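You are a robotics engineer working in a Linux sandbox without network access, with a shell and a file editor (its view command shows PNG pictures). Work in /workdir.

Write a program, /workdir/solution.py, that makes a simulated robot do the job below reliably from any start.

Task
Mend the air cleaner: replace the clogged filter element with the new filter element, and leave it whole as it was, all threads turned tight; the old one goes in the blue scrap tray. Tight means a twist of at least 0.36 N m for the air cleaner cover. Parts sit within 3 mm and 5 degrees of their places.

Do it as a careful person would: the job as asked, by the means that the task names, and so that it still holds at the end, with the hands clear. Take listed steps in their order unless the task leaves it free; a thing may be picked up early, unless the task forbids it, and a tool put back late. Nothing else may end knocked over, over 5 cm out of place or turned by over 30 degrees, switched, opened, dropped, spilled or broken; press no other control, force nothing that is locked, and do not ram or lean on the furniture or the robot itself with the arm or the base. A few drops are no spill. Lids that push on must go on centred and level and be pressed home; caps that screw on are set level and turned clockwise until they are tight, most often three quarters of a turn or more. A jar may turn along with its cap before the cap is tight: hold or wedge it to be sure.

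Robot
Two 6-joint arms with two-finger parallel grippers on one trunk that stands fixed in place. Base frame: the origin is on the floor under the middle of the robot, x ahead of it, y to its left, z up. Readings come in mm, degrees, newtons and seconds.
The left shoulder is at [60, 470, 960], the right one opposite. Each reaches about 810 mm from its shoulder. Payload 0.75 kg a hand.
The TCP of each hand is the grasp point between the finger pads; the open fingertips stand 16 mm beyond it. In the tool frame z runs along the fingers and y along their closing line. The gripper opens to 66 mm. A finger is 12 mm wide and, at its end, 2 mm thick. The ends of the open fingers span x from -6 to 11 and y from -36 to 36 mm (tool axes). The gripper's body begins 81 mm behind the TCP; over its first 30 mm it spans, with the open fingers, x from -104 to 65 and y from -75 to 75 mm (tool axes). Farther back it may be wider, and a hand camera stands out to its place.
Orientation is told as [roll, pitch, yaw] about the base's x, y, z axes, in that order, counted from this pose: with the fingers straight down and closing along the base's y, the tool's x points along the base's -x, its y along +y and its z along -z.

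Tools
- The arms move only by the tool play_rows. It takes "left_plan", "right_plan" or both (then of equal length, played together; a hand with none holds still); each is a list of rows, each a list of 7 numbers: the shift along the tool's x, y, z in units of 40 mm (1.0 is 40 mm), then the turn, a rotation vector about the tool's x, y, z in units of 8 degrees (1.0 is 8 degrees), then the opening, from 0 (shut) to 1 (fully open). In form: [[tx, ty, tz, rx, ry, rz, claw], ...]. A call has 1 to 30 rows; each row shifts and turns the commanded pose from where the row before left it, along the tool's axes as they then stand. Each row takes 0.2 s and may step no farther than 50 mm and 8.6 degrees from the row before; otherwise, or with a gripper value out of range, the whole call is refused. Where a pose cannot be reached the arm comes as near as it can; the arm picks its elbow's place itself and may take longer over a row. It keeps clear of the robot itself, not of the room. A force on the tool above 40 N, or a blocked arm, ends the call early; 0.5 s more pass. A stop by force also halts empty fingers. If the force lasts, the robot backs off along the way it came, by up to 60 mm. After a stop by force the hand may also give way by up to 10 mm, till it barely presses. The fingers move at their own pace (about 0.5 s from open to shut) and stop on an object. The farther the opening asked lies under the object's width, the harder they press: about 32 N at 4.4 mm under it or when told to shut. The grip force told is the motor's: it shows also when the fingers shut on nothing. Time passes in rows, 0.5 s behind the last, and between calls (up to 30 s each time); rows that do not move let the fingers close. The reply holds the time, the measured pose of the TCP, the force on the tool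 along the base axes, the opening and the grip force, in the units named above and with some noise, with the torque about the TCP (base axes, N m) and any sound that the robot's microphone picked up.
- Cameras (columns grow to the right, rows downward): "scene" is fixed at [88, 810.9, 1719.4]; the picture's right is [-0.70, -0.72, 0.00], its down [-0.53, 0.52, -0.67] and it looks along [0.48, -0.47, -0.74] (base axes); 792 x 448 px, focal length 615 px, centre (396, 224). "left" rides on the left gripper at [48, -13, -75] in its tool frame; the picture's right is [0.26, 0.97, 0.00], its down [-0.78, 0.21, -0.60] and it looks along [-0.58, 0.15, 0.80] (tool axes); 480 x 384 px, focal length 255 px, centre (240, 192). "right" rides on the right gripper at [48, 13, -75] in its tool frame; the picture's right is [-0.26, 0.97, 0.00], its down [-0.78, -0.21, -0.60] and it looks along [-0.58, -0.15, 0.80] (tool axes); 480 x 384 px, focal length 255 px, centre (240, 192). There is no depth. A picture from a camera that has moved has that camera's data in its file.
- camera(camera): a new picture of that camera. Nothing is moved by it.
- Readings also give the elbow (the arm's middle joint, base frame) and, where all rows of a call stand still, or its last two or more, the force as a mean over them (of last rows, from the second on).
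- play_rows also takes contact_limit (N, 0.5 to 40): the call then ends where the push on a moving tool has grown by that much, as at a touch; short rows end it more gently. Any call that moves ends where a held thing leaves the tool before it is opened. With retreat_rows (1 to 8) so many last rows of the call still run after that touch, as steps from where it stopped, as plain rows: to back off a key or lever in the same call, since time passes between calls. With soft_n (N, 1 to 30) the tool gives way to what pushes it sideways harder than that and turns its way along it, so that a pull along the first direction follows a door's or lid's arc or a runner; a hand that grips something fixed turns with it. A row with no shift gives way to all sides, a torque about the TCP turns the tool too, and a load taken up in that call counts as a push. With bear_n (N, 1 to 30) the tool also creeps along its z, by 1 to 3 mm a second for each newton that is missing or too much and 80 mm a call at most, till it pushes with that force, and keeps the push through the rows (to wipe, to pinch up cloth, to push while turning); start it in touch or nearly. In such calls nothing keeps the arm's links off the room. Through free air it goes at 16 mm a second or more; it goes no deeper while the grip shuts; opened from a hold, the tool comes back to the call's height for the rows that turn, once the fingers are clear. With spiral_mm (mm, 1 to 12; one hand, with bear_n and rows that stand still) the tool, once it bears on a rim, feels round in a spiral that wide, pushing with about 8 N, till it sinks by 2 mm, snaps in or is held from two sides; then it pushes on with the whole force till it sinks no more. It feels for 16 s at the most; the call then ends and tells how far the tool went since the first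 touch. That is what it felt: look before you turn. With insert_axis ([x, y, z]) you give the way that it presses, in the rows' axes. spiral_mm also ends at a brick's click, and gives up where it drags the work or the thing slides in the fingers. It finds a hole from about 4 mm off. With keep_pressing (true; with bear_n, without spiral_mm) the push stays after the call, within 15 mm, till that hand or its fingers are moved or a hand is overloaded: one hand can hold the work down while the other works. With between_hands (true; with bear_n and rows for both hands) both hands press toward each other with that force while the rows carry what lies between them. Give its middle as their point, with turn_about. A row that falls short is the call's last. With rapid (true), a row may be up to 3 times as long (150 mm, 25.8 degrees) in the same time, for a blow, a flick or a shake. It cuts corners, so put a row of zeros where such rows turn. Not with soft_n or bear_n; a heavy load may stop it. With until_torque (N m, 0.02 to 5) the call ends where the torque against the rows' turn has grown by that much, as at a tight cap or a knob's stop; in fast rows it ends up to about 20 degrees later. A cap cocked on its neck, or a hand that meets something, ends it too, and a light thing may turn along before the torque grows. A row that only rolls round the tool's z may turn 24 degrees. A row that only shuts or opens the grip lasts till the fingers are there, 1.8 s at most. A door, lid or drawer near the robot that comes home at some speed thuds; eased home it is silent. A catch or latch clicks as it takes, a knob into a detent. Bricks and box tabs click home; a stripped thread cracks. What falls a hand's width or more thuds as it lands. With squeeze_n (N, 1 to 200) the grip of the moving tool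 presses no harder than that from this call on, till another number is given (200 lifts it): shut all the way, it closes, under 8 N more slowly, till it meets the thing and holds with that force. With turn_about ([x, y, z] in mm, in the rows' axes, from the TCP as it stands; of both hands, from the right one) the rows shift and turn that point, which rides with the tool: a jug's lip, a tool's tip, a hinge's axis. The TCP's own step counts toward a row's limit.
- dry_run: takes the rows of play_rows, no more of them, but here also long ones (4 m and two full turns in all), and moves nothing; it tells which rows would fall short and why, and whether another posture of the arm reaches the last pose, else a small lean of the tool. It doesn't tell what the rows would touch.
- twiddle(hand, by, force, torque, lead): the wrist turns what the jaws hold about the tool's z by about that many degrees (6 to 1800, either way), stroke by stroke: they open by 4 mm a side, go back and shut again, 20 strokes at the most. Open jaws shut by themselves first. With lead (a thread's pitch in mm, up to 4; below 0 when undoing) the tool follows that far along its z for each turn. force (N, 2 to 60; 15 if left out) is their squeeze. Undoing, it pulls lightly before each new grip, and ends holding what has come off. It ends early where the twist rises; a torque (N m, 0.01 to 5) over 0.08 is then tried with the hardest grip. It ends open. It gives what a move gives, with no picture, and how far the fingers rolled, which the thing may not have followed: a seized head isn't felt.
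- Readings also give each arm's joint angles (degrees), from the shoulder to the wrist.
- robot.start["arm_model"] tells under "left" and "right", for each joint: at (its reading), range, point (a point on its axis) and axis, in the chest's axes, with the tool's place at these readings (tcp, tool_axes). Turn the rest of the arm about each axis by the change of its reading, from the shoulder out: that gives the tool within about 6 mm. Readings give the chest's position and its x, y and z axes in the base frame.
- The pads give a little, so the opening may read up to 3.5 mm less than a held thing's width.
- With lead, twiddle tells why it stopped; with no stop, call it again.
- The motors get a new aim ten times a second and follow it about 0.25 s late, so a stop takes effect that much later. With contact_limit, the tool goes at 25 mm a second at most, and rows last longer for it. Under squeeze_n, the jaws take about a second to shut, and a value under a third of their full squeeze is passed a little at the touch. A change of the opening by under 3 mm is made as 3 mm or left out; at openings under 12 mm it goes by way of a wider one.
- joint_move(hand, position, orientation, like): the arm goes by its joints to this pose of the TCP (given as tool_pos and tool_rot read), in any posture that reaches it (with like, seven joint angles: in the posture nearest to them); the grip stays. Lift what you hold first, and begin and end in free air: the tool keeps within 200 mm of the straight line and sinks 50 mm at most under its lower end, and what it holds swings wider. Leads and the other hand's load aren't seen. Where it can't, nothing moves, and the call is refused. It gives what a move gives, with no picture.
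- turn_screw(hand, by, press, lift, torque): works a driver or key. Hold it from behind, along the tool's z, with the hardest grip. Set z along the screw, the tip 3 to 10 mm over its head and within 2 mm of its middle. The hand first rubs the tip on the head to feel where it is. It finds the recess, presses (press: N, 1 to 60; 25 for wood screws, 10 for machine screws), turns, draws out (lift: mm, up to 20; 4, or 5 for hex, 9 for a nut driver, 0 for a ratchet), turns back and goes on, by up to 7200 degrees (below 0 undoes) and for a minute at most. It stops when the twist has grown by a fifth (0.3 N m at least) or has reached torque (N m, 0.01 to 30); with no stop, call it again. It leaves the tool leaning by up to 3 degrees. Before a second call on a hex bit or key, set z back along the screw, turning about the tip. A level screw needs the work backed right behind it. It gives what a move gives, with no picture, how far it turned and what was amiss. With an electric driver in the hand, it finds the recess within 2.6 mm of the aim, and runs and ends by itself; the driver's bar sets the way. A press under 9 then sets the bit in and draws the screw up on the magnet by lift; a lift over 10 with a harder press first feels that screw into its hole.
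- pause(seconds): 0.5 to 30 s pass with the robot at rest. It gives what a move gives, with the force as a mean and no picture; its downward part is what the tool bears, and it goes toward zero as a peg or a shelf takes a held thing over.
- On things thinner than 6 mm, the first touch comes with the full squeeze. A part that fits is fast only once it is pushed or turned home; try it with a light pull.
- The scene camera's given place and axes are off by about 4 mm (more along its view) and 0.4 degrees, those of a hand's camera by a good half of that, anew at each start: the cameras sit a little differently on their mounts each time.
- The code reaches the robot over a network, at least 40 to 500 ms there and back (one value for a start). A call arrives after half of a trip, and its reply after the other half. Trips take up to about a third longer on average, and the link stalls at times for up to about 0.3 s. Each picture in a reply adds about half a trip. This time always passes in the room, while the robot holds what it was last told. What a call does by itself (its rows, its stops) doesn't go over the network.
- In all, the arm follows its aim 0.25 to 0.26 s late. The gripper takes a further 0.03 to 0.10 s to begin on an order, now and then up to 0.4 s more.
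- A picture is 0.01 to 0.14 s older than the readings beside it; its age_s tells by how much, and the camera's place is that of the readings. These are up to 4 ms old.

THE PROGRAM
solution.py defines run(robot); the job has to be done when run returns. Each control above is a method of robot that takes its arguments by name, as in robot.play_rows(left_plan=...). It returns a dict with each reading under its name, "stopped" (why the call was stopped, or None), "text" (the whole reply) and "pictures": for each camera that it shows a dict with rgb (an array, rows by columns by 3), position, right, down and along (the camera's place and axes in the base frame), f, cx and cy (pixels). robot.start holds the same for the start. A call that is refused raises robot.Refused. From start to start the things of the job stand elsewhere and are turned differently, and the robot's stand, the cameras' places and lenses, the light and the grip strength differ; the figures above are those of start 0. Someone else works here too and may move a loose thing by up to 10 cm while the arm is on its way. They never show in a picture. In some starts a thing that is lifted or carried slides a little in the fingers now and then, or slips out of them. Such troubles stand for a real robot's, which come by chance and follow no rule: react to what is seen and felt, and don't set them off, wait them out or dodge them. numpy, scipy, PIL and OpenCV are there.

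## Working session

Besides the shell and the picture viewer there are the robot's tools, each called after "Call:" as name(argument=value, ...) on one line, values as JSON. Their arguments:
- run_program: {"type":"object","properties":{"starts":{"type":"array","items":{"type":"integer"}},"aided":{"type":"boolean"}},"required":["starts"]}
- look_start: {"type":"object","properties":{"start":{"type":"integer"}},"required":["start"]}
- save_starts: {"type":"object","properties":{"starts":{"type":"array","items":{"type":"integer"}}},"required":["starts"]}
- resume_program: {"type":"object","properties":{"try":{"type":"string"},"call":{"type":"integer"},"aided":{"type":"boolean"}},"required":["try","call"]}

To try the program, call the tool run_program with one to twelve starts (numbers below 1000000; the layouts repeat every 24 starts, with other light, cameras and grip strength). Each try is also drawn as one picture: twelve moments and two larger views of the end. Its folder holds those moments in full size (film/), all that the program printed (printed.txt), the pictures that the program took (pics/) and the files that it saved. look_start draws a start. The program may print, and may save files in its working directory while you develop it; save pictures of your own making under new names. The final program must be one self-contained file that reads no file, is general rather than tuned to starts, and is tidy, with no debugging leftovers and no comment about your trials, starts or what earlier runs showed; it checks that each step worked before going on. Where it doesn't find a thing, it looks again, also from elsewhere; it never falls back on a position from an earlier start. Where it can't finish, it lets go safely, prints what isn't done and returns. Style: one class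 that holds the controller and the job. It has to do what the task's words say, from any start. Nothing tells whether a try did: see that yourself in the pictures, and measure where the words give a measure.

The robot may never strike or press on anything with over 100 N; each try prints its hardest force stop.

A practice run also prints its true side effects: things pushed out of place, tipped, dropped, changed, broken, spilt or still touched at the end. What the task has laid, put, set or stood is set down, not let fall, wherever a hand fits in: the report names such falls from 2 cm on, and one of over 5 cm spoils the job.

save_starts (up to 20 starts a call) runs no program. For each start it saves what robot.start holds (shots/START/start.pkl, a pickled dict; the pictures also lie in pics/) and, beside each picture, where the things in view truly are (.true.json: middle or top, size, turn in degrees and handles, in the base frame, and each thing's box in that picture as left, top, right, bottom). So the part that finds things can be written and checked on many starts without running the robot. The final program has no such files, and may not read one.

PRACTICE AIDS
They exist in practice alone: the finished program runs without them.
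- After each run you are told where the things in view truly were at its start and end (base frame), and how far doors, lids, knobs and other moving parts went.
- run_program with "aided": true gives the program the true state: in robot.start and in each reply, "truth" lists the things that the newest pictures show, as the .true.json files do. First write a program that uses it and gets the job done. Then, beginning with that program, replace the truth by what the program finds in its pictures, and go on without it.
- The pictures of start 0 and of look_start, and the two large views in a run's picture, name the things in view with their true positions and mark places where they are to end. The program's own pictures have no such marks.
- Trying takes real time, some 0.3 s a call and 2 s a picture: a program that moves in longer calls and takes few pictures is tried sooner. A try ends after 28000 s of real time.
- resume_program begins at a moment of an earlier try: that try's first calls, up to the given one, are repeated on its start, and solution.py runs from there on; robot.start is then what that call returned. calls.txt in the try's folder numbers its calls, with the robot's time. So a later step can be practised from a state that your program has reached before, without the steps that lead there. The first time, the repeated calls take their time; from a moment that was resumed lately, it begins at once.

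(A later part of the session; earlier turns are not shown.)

```bash
cd /workdir/dev; wc -l parts/*.py; cat build.sh; cat parts/a_head.py parts/b_shapes.py parts/c_vision.py
```

```text
  148 parts/a_head.py
   66 parts/b_shapes.py
  193 parts/c_vision.py
  154 parts/d_arm.py
  241 parts/e_plan.py
  200 parts/f_find.py
  204 parts/g_handle.py
  125 parts/h_job.py
 1331 total
#!/bin/sh
cd /workdir; cat dev/parts/[a-z]_*.py > solution.py
[ "$1" = final ] || cat dev/debug.py >> solution.py
python -m py_compile solution.py && wc -l solution.py
"""Replace the filter element of an engine's air cleaner with a two-armed robot.

Both arms first calibrate their readings by looking at the cover from several sides. The
nearer arm unscrews the cover and stands it aside, the clogged element goes to the scrap
tray, the new one onto the seat, and the cover is screwed back on to a measured twist.

Lengths are in mm and angles in degrees. A pose is a 4 x 4 matrix in the base frame unless
said otherwise; a thing's pose has its origin in the middle of its underside.
"""
from contextlib import suppress
from itertools import chain
from types import SimpleNamespace as Record

import cv2
import numpy as np
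from numpy.linalg import inv, norm
from scipy.optimize import least_squares
from scipy.spatial.transform import Rotation

X, Y, Z = np.eye(3)
DOWN = np.diag([-1.0, 1.0, -1.0, 1.0])

# The robot.
SHOULDER = np.array([60.0, 470.0, 960.0])
UPPER_ARM, FOREARM, HAND = 305.94, 300.0, 200.0
REACH = 595.0
JOINT_LIMITS = np.array([[-173, 9.5, -5, -173, -103, -173], [173, 180, 164, 173, 124, 173]])
OPENING = 66.0
FINGER = np.array([[9, 0, 16], [0, 0, 16], [-26, 4, -74], [17, 35, -35], [30, 24, -57],
                   [4, 29, -73], [17, 7, -79]], float)
# Likely errors of the six joint readings, the camera's place and the camera's axes.
DOUBT = np.array([1.2, 0.8, 0.8, 2.0, 3.0, 2.0, 1.5, 1.5, 1.5, 0.25, 0.25, 0.25])
# The planner's cost beyond which a move is not tried.
AWKWARD = 90.0
TRIM_LIMIT = np.array([15.0, 15.0, 24.0, 4.0, 4.0, 4.0])

# The machine, measured from the underside of the cover when it is screwed down.
BENCH_HEIGHT = 740.0
SEAT_HEIGHT = 113.0
ELEMENT_SEAT = -2.0
STUD_TOP = 71.0
WING_GRIP = 91.5
# A fallen cover is gripped by the end of its wing or by the wall at its mouth. It lies on its
# side, or it leans on its wing: then with this tilt, and its mouth this high over the bench.
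FALLEN_GRIPS = np.array([[0.0, 0.0, 88.0], [0.0, 40.0, 4.0]])
PROPPED_TILT, PROPPED_HEIGHT = 141.0, 73.0
# Boxes as (front, back, right, left, top): intake pipe, fan, shroud and cylinder.
ENGINE = [(0, 200, -28, 28, 15), (108, 500, -285, -80, 150), (130, 500, -335, -30, 190),
          (158, 500, -40, 60, 190)]
BACKDROP = (190, 600, -320, 700, 330)
# The twist to be read, in N m: the 0.36 that counts as tight, and ample for the wrist's friction.
TWIST = 0.65

# Weights of log red, green and blue that tell a colour from the wood, whatever the light.
RED = np.float32([1.0, -1.5, 0.5])
BLUE = np.float32([-0.5, 0.0, 0.5])


def pose(shift=(0, 0, 0), turn=(0, 0, 0)):
    """The poses with these origins and rotation vectors; both may be stacked."""
    shift, turn = np.broadcast_arrays(np.asarray(shift, float), np.asarray(turn, float))
    out = np.zeros(shift.shape[:-1] + (4, 4))
    axes = Rotation.from_rotvec(np.radians(turn).reshape(-1, 3)).as_matrix()
    out[..., :3, :3] = axes.reshape(shift.shape[:-1] + (3, 3))
    out[..., :3, 3] = shift
    out[..., 3, 3] = 1
    return out


def along(axis, length):
    return pose(shift=np.multiply.outer(length, axis))


def about(axis, angle):
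    return pose(turn=np.multiply.outer(angle, axis))


def origin(poses):
    return poses[..., :3, 3]


def turn_of(poses):
    axes = poses[..., :3, :3]
    turns = Rotation.from_matrix(axes.reshape(-1, 3, 3)).as_rotvec(degrees=True)
    return turns.reshape(axes.shape[:-1])


def apply(poses, points):
    return points @ np.swapaxes(poses[..., :3, :3], -1, -2) + poses[..., None, :3, 3]


def nudged(start, change):
    """A pose shifted by change[:3] and turned about its own origin by change[3:]."""
    out = pose(turn=change[3:]) @ start
    out[..., :3, 3] = origin(start) + change[:3]
    return out


def offset(goal, start):
    """The change that nudges start to goal."""
    return np.r_[origin(goal) - origin(start), turn_of(goal @ inv(start))]


def lies(place):
    return place[2, 2] < 0.5


def unit(vectors):
    return vectors / norm(vectors, axis=-1, keepdims=True)


def grid(*axes):
    return np.stack(np.meshgrid(*axes, indexing="ij"), -1).reshape(-1, len(axes)).astype(float)


class AirCleanerJob:
    """Drives the arms, finds the parts and does the job."""

    def __init__(self, robot):
        self.robot = robot
        self.readings = robot.start
        self.arms = [self.make_arm("left", 1), self.make_arm("right", -1)]
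        self.cover = Record(name="cover", edges=self.cover_edges(False), colour=RED, radius=41,
                            height=66, symmetry=180, yaws=np.arange(0, 180, 20), squeeze=200,
                            grip=WING_GRIP, width=11.3, fallen_edges=self.cover_edges(True))
        self.old, self.new = (
            Record(name=name, edges=self.element_edges(), colour=RED, radius=29, height=62,
                   symmetry=6, yaws=[0], grip=46.0, width=56.5, squeeze=15)
            for name in ("clogged element", "new element"))
        self.tray = Record(name="scrap tray", edges=self.tray_edges(), colour=BLUE, radius=92,
                           height=30, symmetry=180, yaws=np.arange(0, 180, 10))
        self.things = [self.cover, self.old, self.new, self.tray]
        for thing in self.things:
            thing.pose, thing.lost = None, False
        self.seat = self.as_found = self.near = None
        self.bench = BENCH_HEIGHT
        shots = robot.start["pictures"]
        self.pictures = [self.develop(None, shots["scene"])]
        self.pictures += [self.develop(arm, shots[arm.name]) for arm in self.arms]
        self.sightings, self.steps = [], []

    def make_arm(self, name, side):
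        arm = Record(name=name, side=side, shoulder=SHOULDER * [1, side, 1], errors=np.zeros(12),
                     trim=np.zeros(6), claw=1.0, load=None, grasp=None, least=0.0, adrift=False)
        arm.command = arm.goal = self.reading(arm)
        arm.mount = inv(arm.command) @ self.stated_eye(self.robot.start["pictures"][name])
        return arm

    # ------------------------------------------------------------------ shapes of the things
    # A shape is a table of points on edges: place, the normals of the two faces that meet
    # there, a rounding radius, and 1 if the thing's colour lies inside the edge or else -1.
    # A point is on the outline where the first face is seen and the second is not.

    @staticmethod
    def edge(places, seen, hidden, rounding=0, inside=1, both=True):
        places, seen, hidden = np.broadcast_arrays(places, seen, hidden)
        rest = np.tile([rounding, inside], (len(places), 1))
        rows = np.c_[places, seen, hidden, rest]
        return np.r_[rows, np.c_[places, hidden, seen, rest]] if both else rows

    @staticmethod
    def spokes(count, start=0.0):
        angles = np.radians(start + np.arange(count) * 360 / count)
        return np.c_[np.cos(angles), np.sin(angles), np.zeros(count)]

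    def rim(self, radius, height, seen, hidden, count=61, **options):
        """A round edge between faces whose normals rise by the angles seen and hidden."""
        spokes = self.spokes(count)
        normals = [spokes * np.cos(a) + Z * np.sin(a) for a in np.radians([seen, hidden])]
        return self.edge(radius * spokes + height * Z, *normals, **options)

    def box(self, low, high, spacing, **options):
        """The twelve edges of a box."""
        rows, ends, axes = [], np.array([low, high], float), np.eye(3)
        for i, j, k in ((0, 1, 2), (1, 2, 0), (2, 0, 1)):
            run = np.arange(low[i] + spacing / 2, high[i], spacing)[:, None] * axes[i]
            for a, b in grid([0, 1], [0, 1]).astype(int):
                places = run + ends[a, j] * axes[j] + ends[b, k] * axes[k]
                rows.append(self.edge(places, (2 * a - 1) * axes[j], (2 * b - 1) * axes[k],
                                      **options))
        return np.concatenate(rows)

    def cover_edges(self, fallen):
        """On its side the cover shows its mouth, and its wing may stand any way."""
        wall = [self.edge(41 * self.spokes(36) + height * Z, self.spokes(36, -5),
                          self.spokes(36, 5)) for height in range(14, 60, 6)]
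        wing = self.box((-18.8, -1.9, 75), (18.8, 1.9, 87), 2.5, rounding=4, inside=-1)
        on_hub = (np.abs(wing[:, 0]) < 11) & (wing[:, 2] < 76)
        ends = self.rim(41, 3, 0, -90) if fallen else wing[~on_hub]
        return np.concatenate([self.rim(36, 66, 90, 51), self.rim(41, 62, 51, -12), *wall, ends])

    def element_edges(self):
        top = np.concatenate([self.rim(29, 62, 90, 0), self.rim(29, 57.5, 0, -90, both=False),
                              self.rim(16, 62, 90, 180, count=31, both=False),
                              self.rim(16, 57.5, 180, 270, count=31, both=False)])
        bottom = top * np.r_[np.tile([1, 1, -1], 3), 1, 1]
        bottom[:, 2] += 62
        return np.r_[top, bottom]

    def tray_edges(self):
        rows = self.box((-74, -59, 0), (74, 59, 30), 12)
        return rows[(np.abs(rows[:, 0]) < 64) | (np.abs(rows[:, 1]) < 49)]

    def is_fallen_cover(self, thing, place):
        return thing is self.cover and lies(place)

    def shape(self, thing, place):
        return thing.fallen_edges if self.is_fallen_cover(thing, place) else thing.edges

    def hull(self, thing):
        """Points round the top and the bottom of a thing, in its own frame."""
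        ring = thing.radius * self.spokes(16)
        return np.r_[ring, ring + thing.height * Z]

    # -------------------------------------------------------------------------------- seeing

    @staticmethod
    def stated_eye(shot):
        eye = pose(shot["position"])
        axes = np.transpose([shot["right"], shot["down"], shot["along"]])
        eye[:3, :3] = Rotation.from_matrix(axes).as_matrix()
        return eye

    def eye(self, picture):
        """Where the camera truly stood, by the present calibration."""
        if picture.arm is None:
            return picture.stated
        return self.hand_eye(picture.arm, picture.joints, picture.arm.errors)

    def hand_eye(self, arm, joints, errors):
        return self.forward(arm, joints + errors[:6]) @ arm.mount @ pose(errors[6:9], errors[9:])

    @staticmethod
    def pixels(picture, points):
        """Columns and rows of points that are given in the camera's frame."""
        return points[..., :2] / np.maximum(points[..., 2:], 3) * picture.focal + picture.centre

    def photograph(self, arm=None):
        """A new picture from a hand's camera or, with no arm, from the fixed one."""
        camera = arm.name if arm else "scene"
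        return self.develop(arm, self.robot.camera(camera=camera)["pictures"][camera])

    def develop(self, arm, shot):
        rgb = cv2.GaussianBlur(np.asarray(shot["rgb"], np.float32), (0, 0), 0.7) + 12
        picture = Record(arm=arm, rgb=rgb, focal=shot["f"], stated=self.stated_eye(shot),
                         centre=np.array([shot["cx"], shot["cy"]]) - 0.5,
                         blind=np.zeros(rgb.shape[:2], np.uint8))
        picture.blind[[0, -1]] = picture.blind[:, [0, -1]] = 1
        if arm:
            picture.joints = self.inverse(arm, self.reading(arm))
            view = inv(arm.mount @ pose(arm.errors[6:9], arm.errors[9:]))
            for side in (-1, 1):
                finger = (FINGER + Y * self.width(arm) / 2) * [1, side, 1]
                self.blot(picture, picture.blind, apply(view, finger), 9)
        return picture

    def blot(self, picture, mask, points, margin):
        corners = cv2.convexHull(self.pixels(picture, points).round().astype(np.int32))
        cv2.fillConvexPoly(mask, corners, 1)
        cv2.polylines(mask, [corners], True, 1, 2 * margin + 1)

    def blind_spots(self, picture, thing):
        """The pixels in which the fingers or the other things may hide this thing."""
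        mask, view = picture.blind.copy(), inv(self.eye(picture))
        arm = picture.arm
        if arm and arm.load and arm.load is not thing:
            held = view @ self.forward(arm, picture.joints + arm.errors[:6]) @ arm.grasp
            self.blot(picture, mask, apply(held, self.hull(arm.load)), 9)
        return mask

    @staticmethod
    def sample(image, pixels):
        height, width = image.shape[:2]
        pixels = np.clip(pixels + 0.5, 0, [width - 1, height - 1]).astype(np.int32)
        return image[pixels[..., 1], pixels[..., 0]]

    @staticmethod
    def woody(rgb):
        logs = np.log(rgb)
        return ((logs @ BLUE < -0.17) & (logs @ RED > -0.06) & (logs @ RED < 0.2)
                & (rgb[..., 1] > 55))

    def tint(self, picture, colour):
        """How strongly each pixel shows a colour, with wood and greys near zero."""
        tint = np.log(picture.rgb) @ colour
        wood = tint[self.woody(picture.rgb)]
        floor = max(0.0, np.median(wood) - 0.02) if len(wood) else 0.0
        return np.maximum(tint - floor, 0)

    @staticmethod
    def on_outline(edges, axes, centres):
        """Which edge points lie on the outline, for each of some centres in a camera's frame."""
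        places, seen, hidden = (edges[:, i:i + 3] @ axes.T for i in (0, 3, 6))
        return ((centres @ seen.T + np.sum(places * seen, 1) < 0)
                & (centres @ hidden.T + np.sum(places * hidden, 1) > 0))

    def search(self, picture, thing, places, turns, depth, count):
        """The few best poses of a thing, by the contrast across its outline at some depth."""
        view = inv(self.eye(picture))
        tint = self.tint(picture, thing.colour)
        tint[self.blind_spots(picture, thing) > 0] = np.nan
        centres = apply(view, places).astype(np.float32)
        edges = self.shape(thing, turns[0])[::2]
        outward = unit(edges[:, 3:6] + edges[:, 6:9])
        surface = edges[:, :3] + edges[:, 9:10] * outward
        across = depth * edges[:, 10:] * outward
        scores = np.zeros((len(turns), len(places)))
        for score, turn in zip(scores, turns):
            axes = (view @ turn)[:3, :3]
            which, point = np.nonzero(self.on_outline(edges, axes, centres))
            inner, outer = (
                self.sample(tint, self.pixels(picture, centres[which] + (side @ axes.T)[point]))
                for side in (surface - across, surface + across))
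            contrast = np.clip((inner - outer) / 0.15, -1, 1)
            weight = np.where(np.isnan(contrast), 0.3, 1)
            score[:] = (np.bincount(which, np.nan_to_num(contrast), len(places))
                        / (np.bincount(which, weight, len(places)) + 5))
        found = []
        while len(found) < count and scores.max() > 0.25:
            turn, place = np.unravel_index(scores.argmax(), scores.shape)
            found.append(pose(places[place]) @ turns[turn])
            scores[:, norm(places - places[place], axis=1) < 20] = 0
        return found

    @staticmethod
    def find_edges(picture, colour, pixels, normals, reach):
        """How far along its normal each pixel lies from the end of a colour, and how clearly."""
        steps = np.arange(-reach - 3, reach + 3.01, 0.5)
        lines = (pixels[:, None] + steps[:, None] * normals[:, None]).astype(np.float32)
        rgb = cv2.remap(picture.rgb, lines[..., 0], lines[..., 1], cv2.INTER_LINEAR,
                        borderMode=cv2.BORDER_REPLICATE)
        tint = np.log(rgb) @ colour
        drop = (tint[:, 2:-10] + tint[:, 4:-8] - tint[:, 8:-4] - tint[:, 10:-2]) / 2
        drop *= tint[:, 2:-10] > 0.1
        best = np.argmax(np.minimum(drop, 0.3 + drop / 10)
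                         * np.exp(-0.5 * (steps[6:-6] / reach) ** 2), 1)
        rows = np.arange(len(pixels))
        mix = np.sum(rgb * (colour / rgb[rows, best + 11])[:, None], 2)
        window = best[:, None] + np.arange(1, 10)
        slope = (mix[:, :-2] - mix[:, 2:])[rows[:, None], window]
        slope = np.maximum(slope - 0.5 * slope.max(1, keepdims=True), 0) + 1e-9
        return np.sum(slope * steps[window + 1], 1) / slope.sum(1), drop[rows, best]

    @staticmethod
    def apart_from_wing(edges, pixels):
        """Drops the cover's rim behind the wing, and the wing's edges with no red behind them."""
        wing, keep = edges[:, 10] < 0, np.ones(len(edges), bool)
        if wing.any() and not wing.all():
            for own, sign in ((wing, 1), (~wing, -1)):
                other = cv2.convexHull(pixels[~own].astype(np.float32))
                keep[own] = [sign * cv2.pointPolygonTest(other, tuple(pixel), True) > 2
                             for pixel in pixels[own]]
        return keep

    def fit(self, picture, thing, guess, lean_doubt):
        """Fit a thing's outline to the picture. The result is in the camera's frame."""
        start = seen = inv(self.eye(picture)) @ guess
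        blind = self.blind_spots(picture, thing)
        distance = norm(apply(start, np.array([[0, 0, thing.height]])))
        widest = np.clip(6 * picture.focal / distance, 3, 22)
        axis = np.outer(start[:3, 2], start[:3, 2])
        prior = np.diag([30.0 ** -2] * 3 + [0.0] * 3 + [0.3 ** -2])
        prior[3:6, 3:6] = (np.eye(3) - axis) / lean_doubt ** 2 + axis / 15 ** 2
        shape, swell = self.shape(thing, guess), 0.0
        for reach in np.geomspace(widest, 2, 7):
            edges = shape[self.on_outline(shape, seen[:3, :3], origin(seen)[None])[0]]
            points = apply(seen, edges[:, :3])
            first, second = edges[:, 3:6] @ seen[:3, :3].T, edges[:, 6:9] @ seen[:3, :3].T
            across = np.cross(unit(points), unit(np.cross(first, second)))
            outward = unit(across) * np.sign(np.sum(across * (first + second), 1))[:, None]
            points += edges[:, 9:10] * outward
            outward *= edges[:, 10:]
            pixels, normals = self.pixels(picture, points), unit(outward[:, :2])
            end_on = norm(across, axis=1) < 0.26
            free = (self.sample(blind, pixels) == 0) & ~end_on & self.apart_from_wing(edges, pixels)
            if free.sum() < 15:
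                return None
            points, outward = points[free], outward[free]
            miss, clarity = self.find_edges(picture, thing.colour, pixels[free], normals[free],
                                            reach)
            scale = picture.focal / points[:, 2] / norm(outward[:, :2], axis=1)
            levers = np.radians(np.cross(points - origin(seen), outward))
            slopes = np.c_[np.c_[outward, levers] * scale[:, None], np.ones(len(points))]
            moved, step = np.r_[offset(seen, start), swell], np.zeros(7)
            for _ in range(4):
                rest = miss - swell - slopes @ step
                weight = (clarity > 0.06) / (1 + (rest / max(0.6, reach / 3)) ** 2)
                certainty = slopes.T @ (weight[:, None] * slopes) + prior
                step = np.linalg.solve(certainty,
                                       slopes.T @ (weight * (miss - swell)) - prior @ moved)
            seen, swell = nudged(seen, step[:6]), swell + step[6]
        good = (clarity > 0.06) & (np.abs(rest) < 1.2)
        return Record(picture=picture, seen=seen, pose=self.eye(picture) @ seen,
                      spread=inv(certainty)[:6, :6], match=good.mean(),
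                      shown=good.sum() / np.sum(~end_on))

    def spot(self, picture, thing, places, turns, depth=4.0, lean_doubt=2.0):
        """The best sighting of a thing at one of these places, or None."""
        fits = [self.fit(picture, thing, guess, lean_doubt)
                for guess in self.search(picture, thing, places, turns, depth, 3)]
        return self.best(fit for fit in fits if fit and fit.match > 0.62 and fit.shown > 0.3
                         and self.is_like(fit, thing))

    @staticmethod
    def best(fits):
        return max(filter(None, fits), key=lambda fit: fit.match + fit.shown, default=None)
```

```bash
cd /workdir/dev; cat parts/d_arm.py parts/e_plan.py
```

```text
    # ------------------------------------------------------------------------------ the arms

    @staticmethod
    def forward(arm, joints):
        """The tool's pose for the angles of waist, shoulder, elbow and the three wrist joints."""
        waist, shoulder, elbow, twist, pitch, roll = np.moveaxis(joints, -1, 0)
        return (pose(arm.shoulder) @ about(Z, waist) @ about(-Y, shoulder) @ along(X, UPPER_ARM)
                @ about(Y, elbow) @ along(X, FOREARM) @ about(X, twist) @ about(Y, pitch)
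                @ about(X, roll) @ along(X, HAND) @ about(-Y, 90) @ DOWN)

    @staticmethod
    def wrist(arm, tools):
        """From the shoulder to the wrist."""
        return origin(tools) - HAND * tools[..., :3, 2] - arm.shoulder

    def inverse(self, arm, tools):
        """The joint angles for tool poses; beyond its reach the arm is nearly stretched."""
        wrist = self.wrist(arm, tools)
        waist = np.degrees(np.arctan2(wrist[..., 1], wrist[..., 0]))
        rise = np.degrees(np.arctan2(wrist[..., 2], norm(wrist[..., :2], axis=-1)))
        span = np.clip(norm(wrist, axis=-1), 50, UPPER_ARM + FOREARM - 1.5)
        above, below = (np.degrees(np.arccos((a * a + span * span - b * b) / (2 * a * span)))
                        for a, b in ((UPPER_ARM, FOREARM), (FOREARM, UPPER_ARM)))
        rest = about(Y, rise - below) @ about(-Z, waist) @ tools @ DOWN @ about(Y, 90)
        wrist_joints = np.degrees([np.arctan2(rest[..., 1, 0], -rest[..., 2, 0]),
                                   np.arccos(np.clip(rest[..., 0, 0], -1, 1)),
                                   np.arctan2(rest[..., 0, 1], rest[..., 0, 2])])
        return np.stack([waist, rise + above, above + below, *wrist_joints], -1)

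    def reading(self, arm):
        tool = pose(self.readings[f"{arm.name}_tool_pos"])
        tool[:3, :3] = Rotation.from_euler("xyz", self.readings[f"{arm.name}_tool_rot"],
                                           degrees=True).as_matrix()
        return tool @ DOWN

    def tool(self, arm):
        """Where the tool truly is."""
        return self.forward(arm, self.inverse(arm, self.reading(arm)) + arm.errors[:6])

    def width(self, arm):
        return self.readings[f"{arm.name}_gripper_width"]

    def force(self, arm):
        return self.readings[f"{arm.name}_wrist_force"]

    def twist(self, arm):
        return self.readings[f"{arm.name}_wrist_torque"][2]

    def play(self, arm, commands, **options):
        """Send a row for each commanded pose. Tells why the arm stopped early, if it did."""
        for first in range(0, len(commands), 30):
            path = np.concatenate([[arm.command], commands[first:first + 30]])
            steps = inv(path[:-1]) @ path[1:]
            rows = np.c_[origin(steps) / 40, turn_of(steps) / 8, np.full(len(steps), arm.claw)]
            self.readings = self.robot.play_rows(**{f"{arm.name}_plan": rows.tolist()}, **options)
            arm.command = path[-1]
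            stopped = self.readings["stopped"] or next(
                (line for line in self.readings["text"].splitlines() if "short by" in line), None)
            if stopped:
                arm.command, arm.goal, arm.trim = self.reading(arm), self.tool(arm), np.zeros(6)
                arm.adrift = True
                return stopped
        return None

    def anchor(self, arm):
        """After a stop the commanded pose is known only roughly; set it to where the tool is."""
        position, orientation, joints = (self.readings[f"{arm.name}_{what}"]
                                         for what in ("tool_pos", "tool_rot", "joint angles"))
        arm.command, arm.adrift = self.reading(arm), False
        with suppress(self.robot.Refused):
            self.readings = self.robot.joint_move(hand=arm.name, position=position,
                                                  orientation=orientation, like=joints)

    def drive(self, arm, goals, pace, rest=0, feeling=False):
        """Move by the joints through true tool poses, at so many mm a row at most.

        An early stop is a setback, unless the tool is feeling for a touch; then it is told.
        """
        corners = self.inverse(arm, nudged(np.array(goals), arm.trim)) - arm.errors[:6]
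        corners = np.r_[[self.inverse(arm, arm.command)], np.clip(corners, *JOINT_LIMITS)]
        joints = np.concatenate([np.linspace(a, b, 20) for a, b in zip(corners, corners[1:])])
        path = self.forward(arm, joints)
        steps = inv(path[:-1]) @ path[1:]
        times = np.maximum(norm(origin(steps), axis=1) / pace, norm(turn_of(steps), axis=1) / 7.5)
        times = np.r_[0, np.cumsum(times + 1e-6)]
        ticks = np.linspace(0, times[-1], int(times[-1]) + 2)[1:]
        ticks = np.r_[ticks, np.full(rest, times[-1])]
        joints = np.transpose([np.interp(ticks, times, joint) for joint in joints.T])
        arm.goal = goals[-1]
        stopped = self.play(arm, self.forward(arm, joints))
        self.check_load(arm)
        if stopped and not feeling:
            raise RuntimeError(f"the {arm.name} arm was stopped: {stopped}")
        return stopped

    def check_load(self, arm):
        """Notice from the opening that a held thing has gone, most likely straight down."""
        thing = arm.load
        if thing and self.width(arm) < arm.least:
            x, y, _ = origin(self.tool(arm) @ arm.grasp)
            over_seat = norm(self.seat[:2] - [x, y]) < 25
            thing.pose = pose([x, y, self.seat[2] if over_seat else self.bench])
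            arm.load, thing.lost = None, True
            raise RuntimeError(f"the {thing.name} slipped out of the {arm.name} hand")

    def guide(self, arm, goal, pace=6.0, lift_gain=0.7, feeling=False):
        """A short move, with the command trimmed by what the soft joints last fell short."""
        miss = offset(arm.goal, self.tool(arm))
        gain = np.array([0.7, 0.7, lift_gain * (abs(miss[2]) > 2), 0.6, 0.6, 0.6])
        arm.trim = np.clip(arm.trim + gain * miss, -TRIM_LIMIT, TRIM_LIMIT)
        return self.drive(arm, [goal], pace, feeling=feeling)

    def settle(self, arm, goal, tolerance, height_tolerance=4.0):
        for _ in range(6):
            miss = offset(goal, self.tool(arm))
            if (norm(miss[:2]) < tolerance and abs(miss[2]) < height_tolerance
                    and norm(miss[3:]) < 1):
                return
            self.guide(arm, goal)

    def slide(self, arm, goal, step=10.0):
        """Go straight to a pose in guided steps."""
        start = arm.goal
        change = offset(goal, start)
        count = int(norm(change[:3]) / step) + 1
        for part in np.arange(1, count + 1) / count:
            self.guide(arm, nudged(start, part * change))

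    def roll(self, arm, angle, pace=20.0, **options):
        """Turn the tool about its own axis, clockwise as seen from above."""
        count = int(abs(angle) / pace) + 1
        arm.goal = arm.goal @ about(Z, angle)
        return self.play(arm, arm.command @ about(Z, np.arange(1, count + 1) * angle / count),
                         **options)

    def shut(self, arm, thing):
        """Close the fingers and tell whether they found the thing."""
        arm.claw = 0.0
        self.play(arm, [arm.command], squeeze_n=thing.squeeze)
        if self.is_fallen_cover(thing, thing.pose):
            arm.least = 0.8
            return arm.least < self.width(arm) < 50
        arm.least, excess = thing.width - 7, self.width(arm) - thing.width
        if thing is self.cover and excess > 3.5:
            # That is the hub below the wing, so the fingers reach deeper than they seem to.
            thing.grip = min(thing.grip + 1.3, WING_GRIP + 4)
        return abs(excess) < 3.5

    def open(self, arm):
        if arm.load:
            arm.load.pose = self.tool(arm) @ arm.grasp
        arm.claw, arm.load = 1.0, None
        self.play(arm, [arm.command], squeeze_n=200)

    # ------------------------------------------------------------------------------ planning

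    def obstacles(self, ignore=()):
        """Upright columns as front, back, right, left, top and rounding; the first is soft."""
        rows = [(0, 2000, -2000, 2000, self.bench, 0), (-500, 200, -2000, 2000, 840, 0)]
        rows += [(x, x, y, y, z + 50, 78) for x, y, z in (arm.shoulder for arm in self.arms)]
        if self.seat is None:
            return np.array([(350, 2000, -2000, 2000, 1020, 0)] + rows, float)
        x, y, z = self.seat
        rows = [np.r_[np.add(box, [x, x, y, y, z]), 0] for box in [BACKDROP] + ENGINE] + rows
        rows.append((x, x, y, y, z + 4, 48))
        rows.append((x, x, y, y, z + STUD_TOP, 10))
        held = [arm.load for arm in self.arms]
        for thing in self.things:
            if thing.pose is not None and not any(thing is t for t in (*ignore, *held)):
                points = apply(thing.pose, self.hull(thing))
                x, y, _ = points.mean(0)
                radius = norm(points[:, :2] - [x, y], axis=1).max()
                rows.append((x, x, y, y, points[:, 2].max(), radius))
                if thing.name == self.cover.name:
                    x, y, z = origin(thing.pose @ along(Z, 91))
                    rows.append((x, x, y, y, z, 24))
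        return np.array(rows, float)

    def hand_points(self):
        """Points on the fingers, their rail, the camera, the bracket opposite and the wrist."""
        fingers = [np.linspace([2, 36 * side, 16], [x, y * side, -78], 6)
                   for side in (-1, 1) for x, y in ((30, 36), (-26, 36), (0, 75))]
        body = [grid(x, [-y, y], z) for x, y, z in (
            ([-26, 26], 77, [-76, -110]), ([-35, 35], 20, [-85, -125]), ([45, 66], 25, [-70, -95]),
            ([-104], 26, [-92]), ([-118], 26, [-120]), ([-68], 26, [-102, -140]))]
        wrist = [50 * self.spokes(6) - Z * depth for depth in (170, 230)]
        return np.concatenate(fingers + body + wrist)

    @staticmethod
    def gaps(points, obstacles):
        """For stacks of points, the least distance to each obstacle; negative inside it."""
        x, y, z = np.moveaxis(points.astype(np.float32), -1, 0)
        gaps = []
        for front, back, right, left, top, rounding in obstacles.astype(np.float32):
            dx, dy = np.maximum(front - x, x - back), np.maximum(right - y, y - left)
            aside = np.where((dx > 0) & (dy > 0), np.hypot(dx, dy), np.maximum(dx, dy)) - rounding
            above = z - top
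            gap = np.where((aside > 0) & (above > 0), np.hypot(aside, above),
                           np.maximum(aside, above))
            gaps.append(gap.min(-1))
        return np.stack(gaps, -1)

    def crowding(self, tools, points, ignore=()):
        """The cost of coming close to things, with points given in the tool's frame."""
        gaps = self.gaps(apply(tools, points), self.obstacles(ignore))
        cost = (np.maximum(36 - gaps, 0) / 10) ** 2
        return 0.3 * cost[..., 0] + np.sum(cost[..., 1:] + 200 * (gaps[..., 1:] < 2), -1)

    def effort(self, arm, tools, ignore=()):
        """The cost of tool poses: awkward joints, a stretched or folded arm, and crowding."""
        _, shoulder, _, twist, pitch, roll = np.moveaxis(self.inverse(arm, tools), -1, 0)
        span = norm(self.wrist(arm, tools), axis=-1)
        cost = (np.abs(twist) / 40 + np.abs(roll) / 200 + (np.maximum(span - 565, 0) / 25) ** 2
                + (np.maximum(215 - span, 0) / 15) ** 2)
        possible = ((span < REACH + 1) & (span > 135) & (shoulder > 13) & (np.abs(twist) < 80)
                    & (pitch > 15) & (pitch < 120) & (np.abs(roll) < 168))
        cost[~possible] = 1000
        cost[possible] += self.crowding(tools[possible], self.hand_points(), ignore)
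        return cost

    @staticmethod
    def stance(arm, point, lean, swing=0, roll=0):
        """The tool at a point, leaning away from the shoulder or in a direction swung from that."""
        away = point - arm.shoulder
        heading = np.degrees(np.arctan2(away[1], away[0])) + swing
        return pose(point) @ about(Z, heading) @ about(-Y, lean) @ DOWN @ about(Z, roll)

    def within_reach(self, arm, tool, pivot):
        """The tool's pose, tipped about a pivot toward the shoulder as little as will do."""
        axis = unit(np.cross(pivot - arm.shoulder, Z))
        tools = pose(pivot) @ about(axis, np.arange(0, 15, 0.25)) @ pose(-pivot) @ tool
        excess = np.maximum(norm(self.wrist(arm, tools), axis=-1) - REACH, 0)
        return tools[excess.argmin()]

    def travel(self, arm, goal):
        """Go to a pose by the least crowded of some raised paths, with the other arm away."""
        for other in self.arms:
            if other is not arm and norm(origin(other.goal) - origin(self.home(other))) > 60:
                self.route(other, self.home(other))
        self.route(arm, goal)

    def by_distance(self, point):
        return sorted(self.arms, key=lambda arm: norm(arm.shoulder - point))

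    def home(self, arm):
        return self.stance(arm, arm.shoulder + [230, 70 * arm.side, 150], 0)

    def route(self, arm, goal):
        if arm.adrift:
            self.anchor(arm)
        points = self.hand_points()
        if arm.load:
            points = np.r_[points, apply(arm.grasp, self.hull(arm.load))]

        def cost(starts, ends, samples):
            path = self.forward(arm, np.linspace(*np.broadcast_arrays(starts, ends), samples))
            length = norm(np.diff(origin(path), axis=0), axis=-1).sum(0)
            return (length + 10) * (0.5 + self.crowding(path, points).mean(0))

        ends, corners = self.inverse(arm, np.array([arm.goal, goal])), []
        for end in (arm.goal, goal):
            detours = grid([0, 50], [0, 40, 90, 150, 220])
            inward = unit((arm.shoulder - origin(end)) * [1, 1, 0])
            shifts = np.r_[detours @ [inward, Z], [-60 * end[:3, 2], 60 * (Z - end[:3, 2])]]
            corners.append(np.clip(self.inverse(arm, pose(shifts) @ end), *JOINT_LIMITS))
        total = (cost(ends[0], corners[0], 8)[:, None] + cost(corners[1], ends[1], 8)
                 + cost(corners[0][:, None], corners[1], 20))
        first, second = np.unravel_index(total.argmin(), total.shape)
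        vias = self.forward(arm, np.array([corners[0][first], corners[1][second]]))
        arm.trim = np.zeros(6)
        self.drive(arm, [*vias, goal], 22 if arm.load else 34, rest=1)

    def look_at(self, arm, point, distance, lean=0, swing=0, roll=0):
        """A picture of a point, with the tool aimed at it as nearly in the given way as can be."""
        leans, swings, extras = grid(np.arange(0, 75, 5), np.arange(-60, 61, 15), [0, 30, 70]).T
        aim = np.outer(distance + extras, [-0.3, 0, 1]) + 25 * X
        tools = self.stance(arm, point, leans, swings, roll) @ pose(-aim)
        cost = (self.effort(arm, tools) + np.abs(leans - lean) / 10 + np.abs(swings - swing) / 20
                + extras / 30)
        if cost.min() > 100:
            return None
        self.travel(arm, tools[cost.argmin()])
        return self.photograph(arm)

    @staticmethod
    def restings(thing, spot, upright):
        """The poses in which a thing may be left at a spot, and their costs.

        What was found lying may be left so little tilted that it rocks upright, or still lying.
        """
        tilts = np.array([0, 12, 24, 90] if lies(thing.pose) and not upright else [0])
        middle, angles = thing.height / 2, np.radians(tilts)
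        tilted = (along(Z, thing.radius * np.sin(angles) + middle * np.cos(angles))
                  @ about(Y, tilts) @ along(Z, -middle))
        rests = (spot @ about(Z, np.arange(0, 360, 12))[:, None] @ tilted).reshape(-1, 4, 4)
        return rests, 100 * (1 - rests[:, 2, 2])

    def plan(self, thing, spot, exact=False):
        """The best arm and grasp for taking a thing and leaving it at a spot."""
        fallen = self.is_fallen_cover(thing, thing.pose)
        leans = np.r_[0:91 if lies(thing.pose) else 71:7.5, np.r_[135:226:15] if fallen else []]
        leans, flips = grid(leans, [0, 180, -180]).T
        grips = FALLEN_GRIPS[1 * (leans > 90)] if fallen else thing.grip * Z
        grasps = pose(grips) @ about(-Y, leans) @ DOWN @ about(Z, flips)
        sides = about(Z, np.arange(0, 360, 180 if thing is self.cover and not fallen else 12))
        if lies(thing.pose) and not fallen:
            sides = np.r_[sides, along(Z, thing.height) @ about(X, 180) @ sides]
        rests, unrest = self.restings(thing, spot, exact)
        # Beyond a moderate lean the camera must be on top to see how the thing sits in the hand.
        handicap = (leans / 12 + 1.5 * (flips != 0)
                    + 100 * exact * (leans > np.where(flips, 46, 31)))
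        plans = []
        for arm in self.arms:
            taking, leaving = (
                self.handling(arm, thing, tools, place)
                + 1000 * (self.inverse(arm, tools)[..., 5] * flips < 0)
                for tools, place in ((thing.pose @ sides[:, None] @ grasps, thing.pose),
                                     (rests[:, None] @ grasps, spot)))
            leaving += unrest[:, None]
            cost = taking.min(0) + leaving.min(0) + handicap
            best = cost.argmin()
            plans.append(Record(arm=arm, cost=cost[best], rest=rests[leaving[:, best].argmin()],
                                hold=sides[taking[:, best].argmin()] @ grasps[best],
                                grasp=inv(grasps[best])))
        return min(plans, key=lambda plan: plan.cost)

    def plan_cover(self):
        """How the nearer arm takes the cover by its wing."""
        holds = along(Z, self.cover.grip) @ DOWN @ about(Z, [0, 180])
        cost = self.handling(self.near, self.cover, self.cover.pose @ holds, self.cover.pose)
        hold = holds[cost.argmin()]
        return Record(arm=self.near, cost=cost.min(), hold=hold, grasp=inv(hold))

    def plan_scrapping(self):
        return self.plan(self.old, pose([*self.tray.pose[:2, 3], self.bench + 4]))

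    def plan_fitting(self):
        return self.plan(self.new, pose(self.seat + ELEMENT_SEAT * Z), exact=True)

    def plan_relay(self, thing, planner):
        """How to stand a thing at a spot from which the planner can take it on."""
        place, plans = thing.pose, []
        spots = self.free_spots(thing, self.arms)
        if lies(place):
            spots += self.free_spots(thing, self.by_distance(origin(place))[:1])
        for spot, cost in spots:
            plans.append(self.plan(thing, spot))
            thing.pose = spot
            plans[-1].cost = (plans[-1].cost + planner().cost + cost) / 2
            thing.pose = place
        return min(plans, key=lambda plan: plan.cost)

    def hindrance(self, spot):
        """How awkward the moves of the elements would be with the cover standing at a spot."""
        self.things.append(Record(**{**vars(self.cover), "pose": spot}))
        plans = self.plan_scrapping(), self.plan_fitting(), self.plan(self.new, self.new.pose)
        self.things.pop()
        return sum(min(plan.cost, 200) for plan in plans)

    def handling(self, arm, thing, tools, place):
        """The cost of taking or leaving a thing at a place with these tool poses."""
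        cost = self.effort(arm, tools, [thing])
        hopeful = cost < 100
        lifted = along(Z, self.hover(place)) @ tools[hopeful]
        backed = tools[hopeful] @ along(-Z, 50)
        cost[hopeful] += (self.effort(arm, lifted, [thing]) + self.effort(arm, backed, [thing])) / 2
        return cost

    def on_seat(self, place):
        miss = origin(place) - self.seat
        return norm(miss[:2]) < 25 and abs(miss[2]) < 30

    def hover(self, place):
        """How high a thing is lifted straight up from a place to be clear of it."""
        return STUD_TOP + 13 if self.on_seat(place) else 50

    def free_spots(self, thing, arms):
        """Some bare places on the bench, well away from everything, and how good they are."""
        spots = grid(self.seat[0] + np.arange(-90, 81, 17), np.arange(-520, 521, 20), [self.bench])
        patch = spots[:, None] + np.r_[65 * self.spokes(12), 30 * self.spokes(6)]
        bare = np.zeros(patch.shape[:2], bool)
        for picture in self.pictures:
            pixels = self.pixels(picture, apply(inv(self.eye(picture)), patch))
            bare |= self.sample(self.woody(picture.rgb) & (picture.blind == 0), pixels)
        others = self.obstacles([thing])
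        gaps = self.gaps(spots[:, None], others[others[:, 4] > self.bench])
        distance = np.max([norm((spots - arm.shoulder)[:, :2], axis=1) for arm in arms], 0)
        cost = (np.sum((np.maximum(130 - gaps, 0) / 30) ** 2, 1) + 60 * (1 - bare.mean(1))
                + np.maximum(distance - 480, 0) / 20 + norm(spots - self.seat, axis=1) / 100)
        chosen, limit = [], cost.min() + 8 * len(arms)
        while len(chosen) < 8 and cost.min() < limit:
            chosen.append((pose(spots[cost.argmin()]), cost.min()))
            cost[norm(spots - origin(chosen[-1][0]), axis=1) < 60] = np.inf
        return chosen
```

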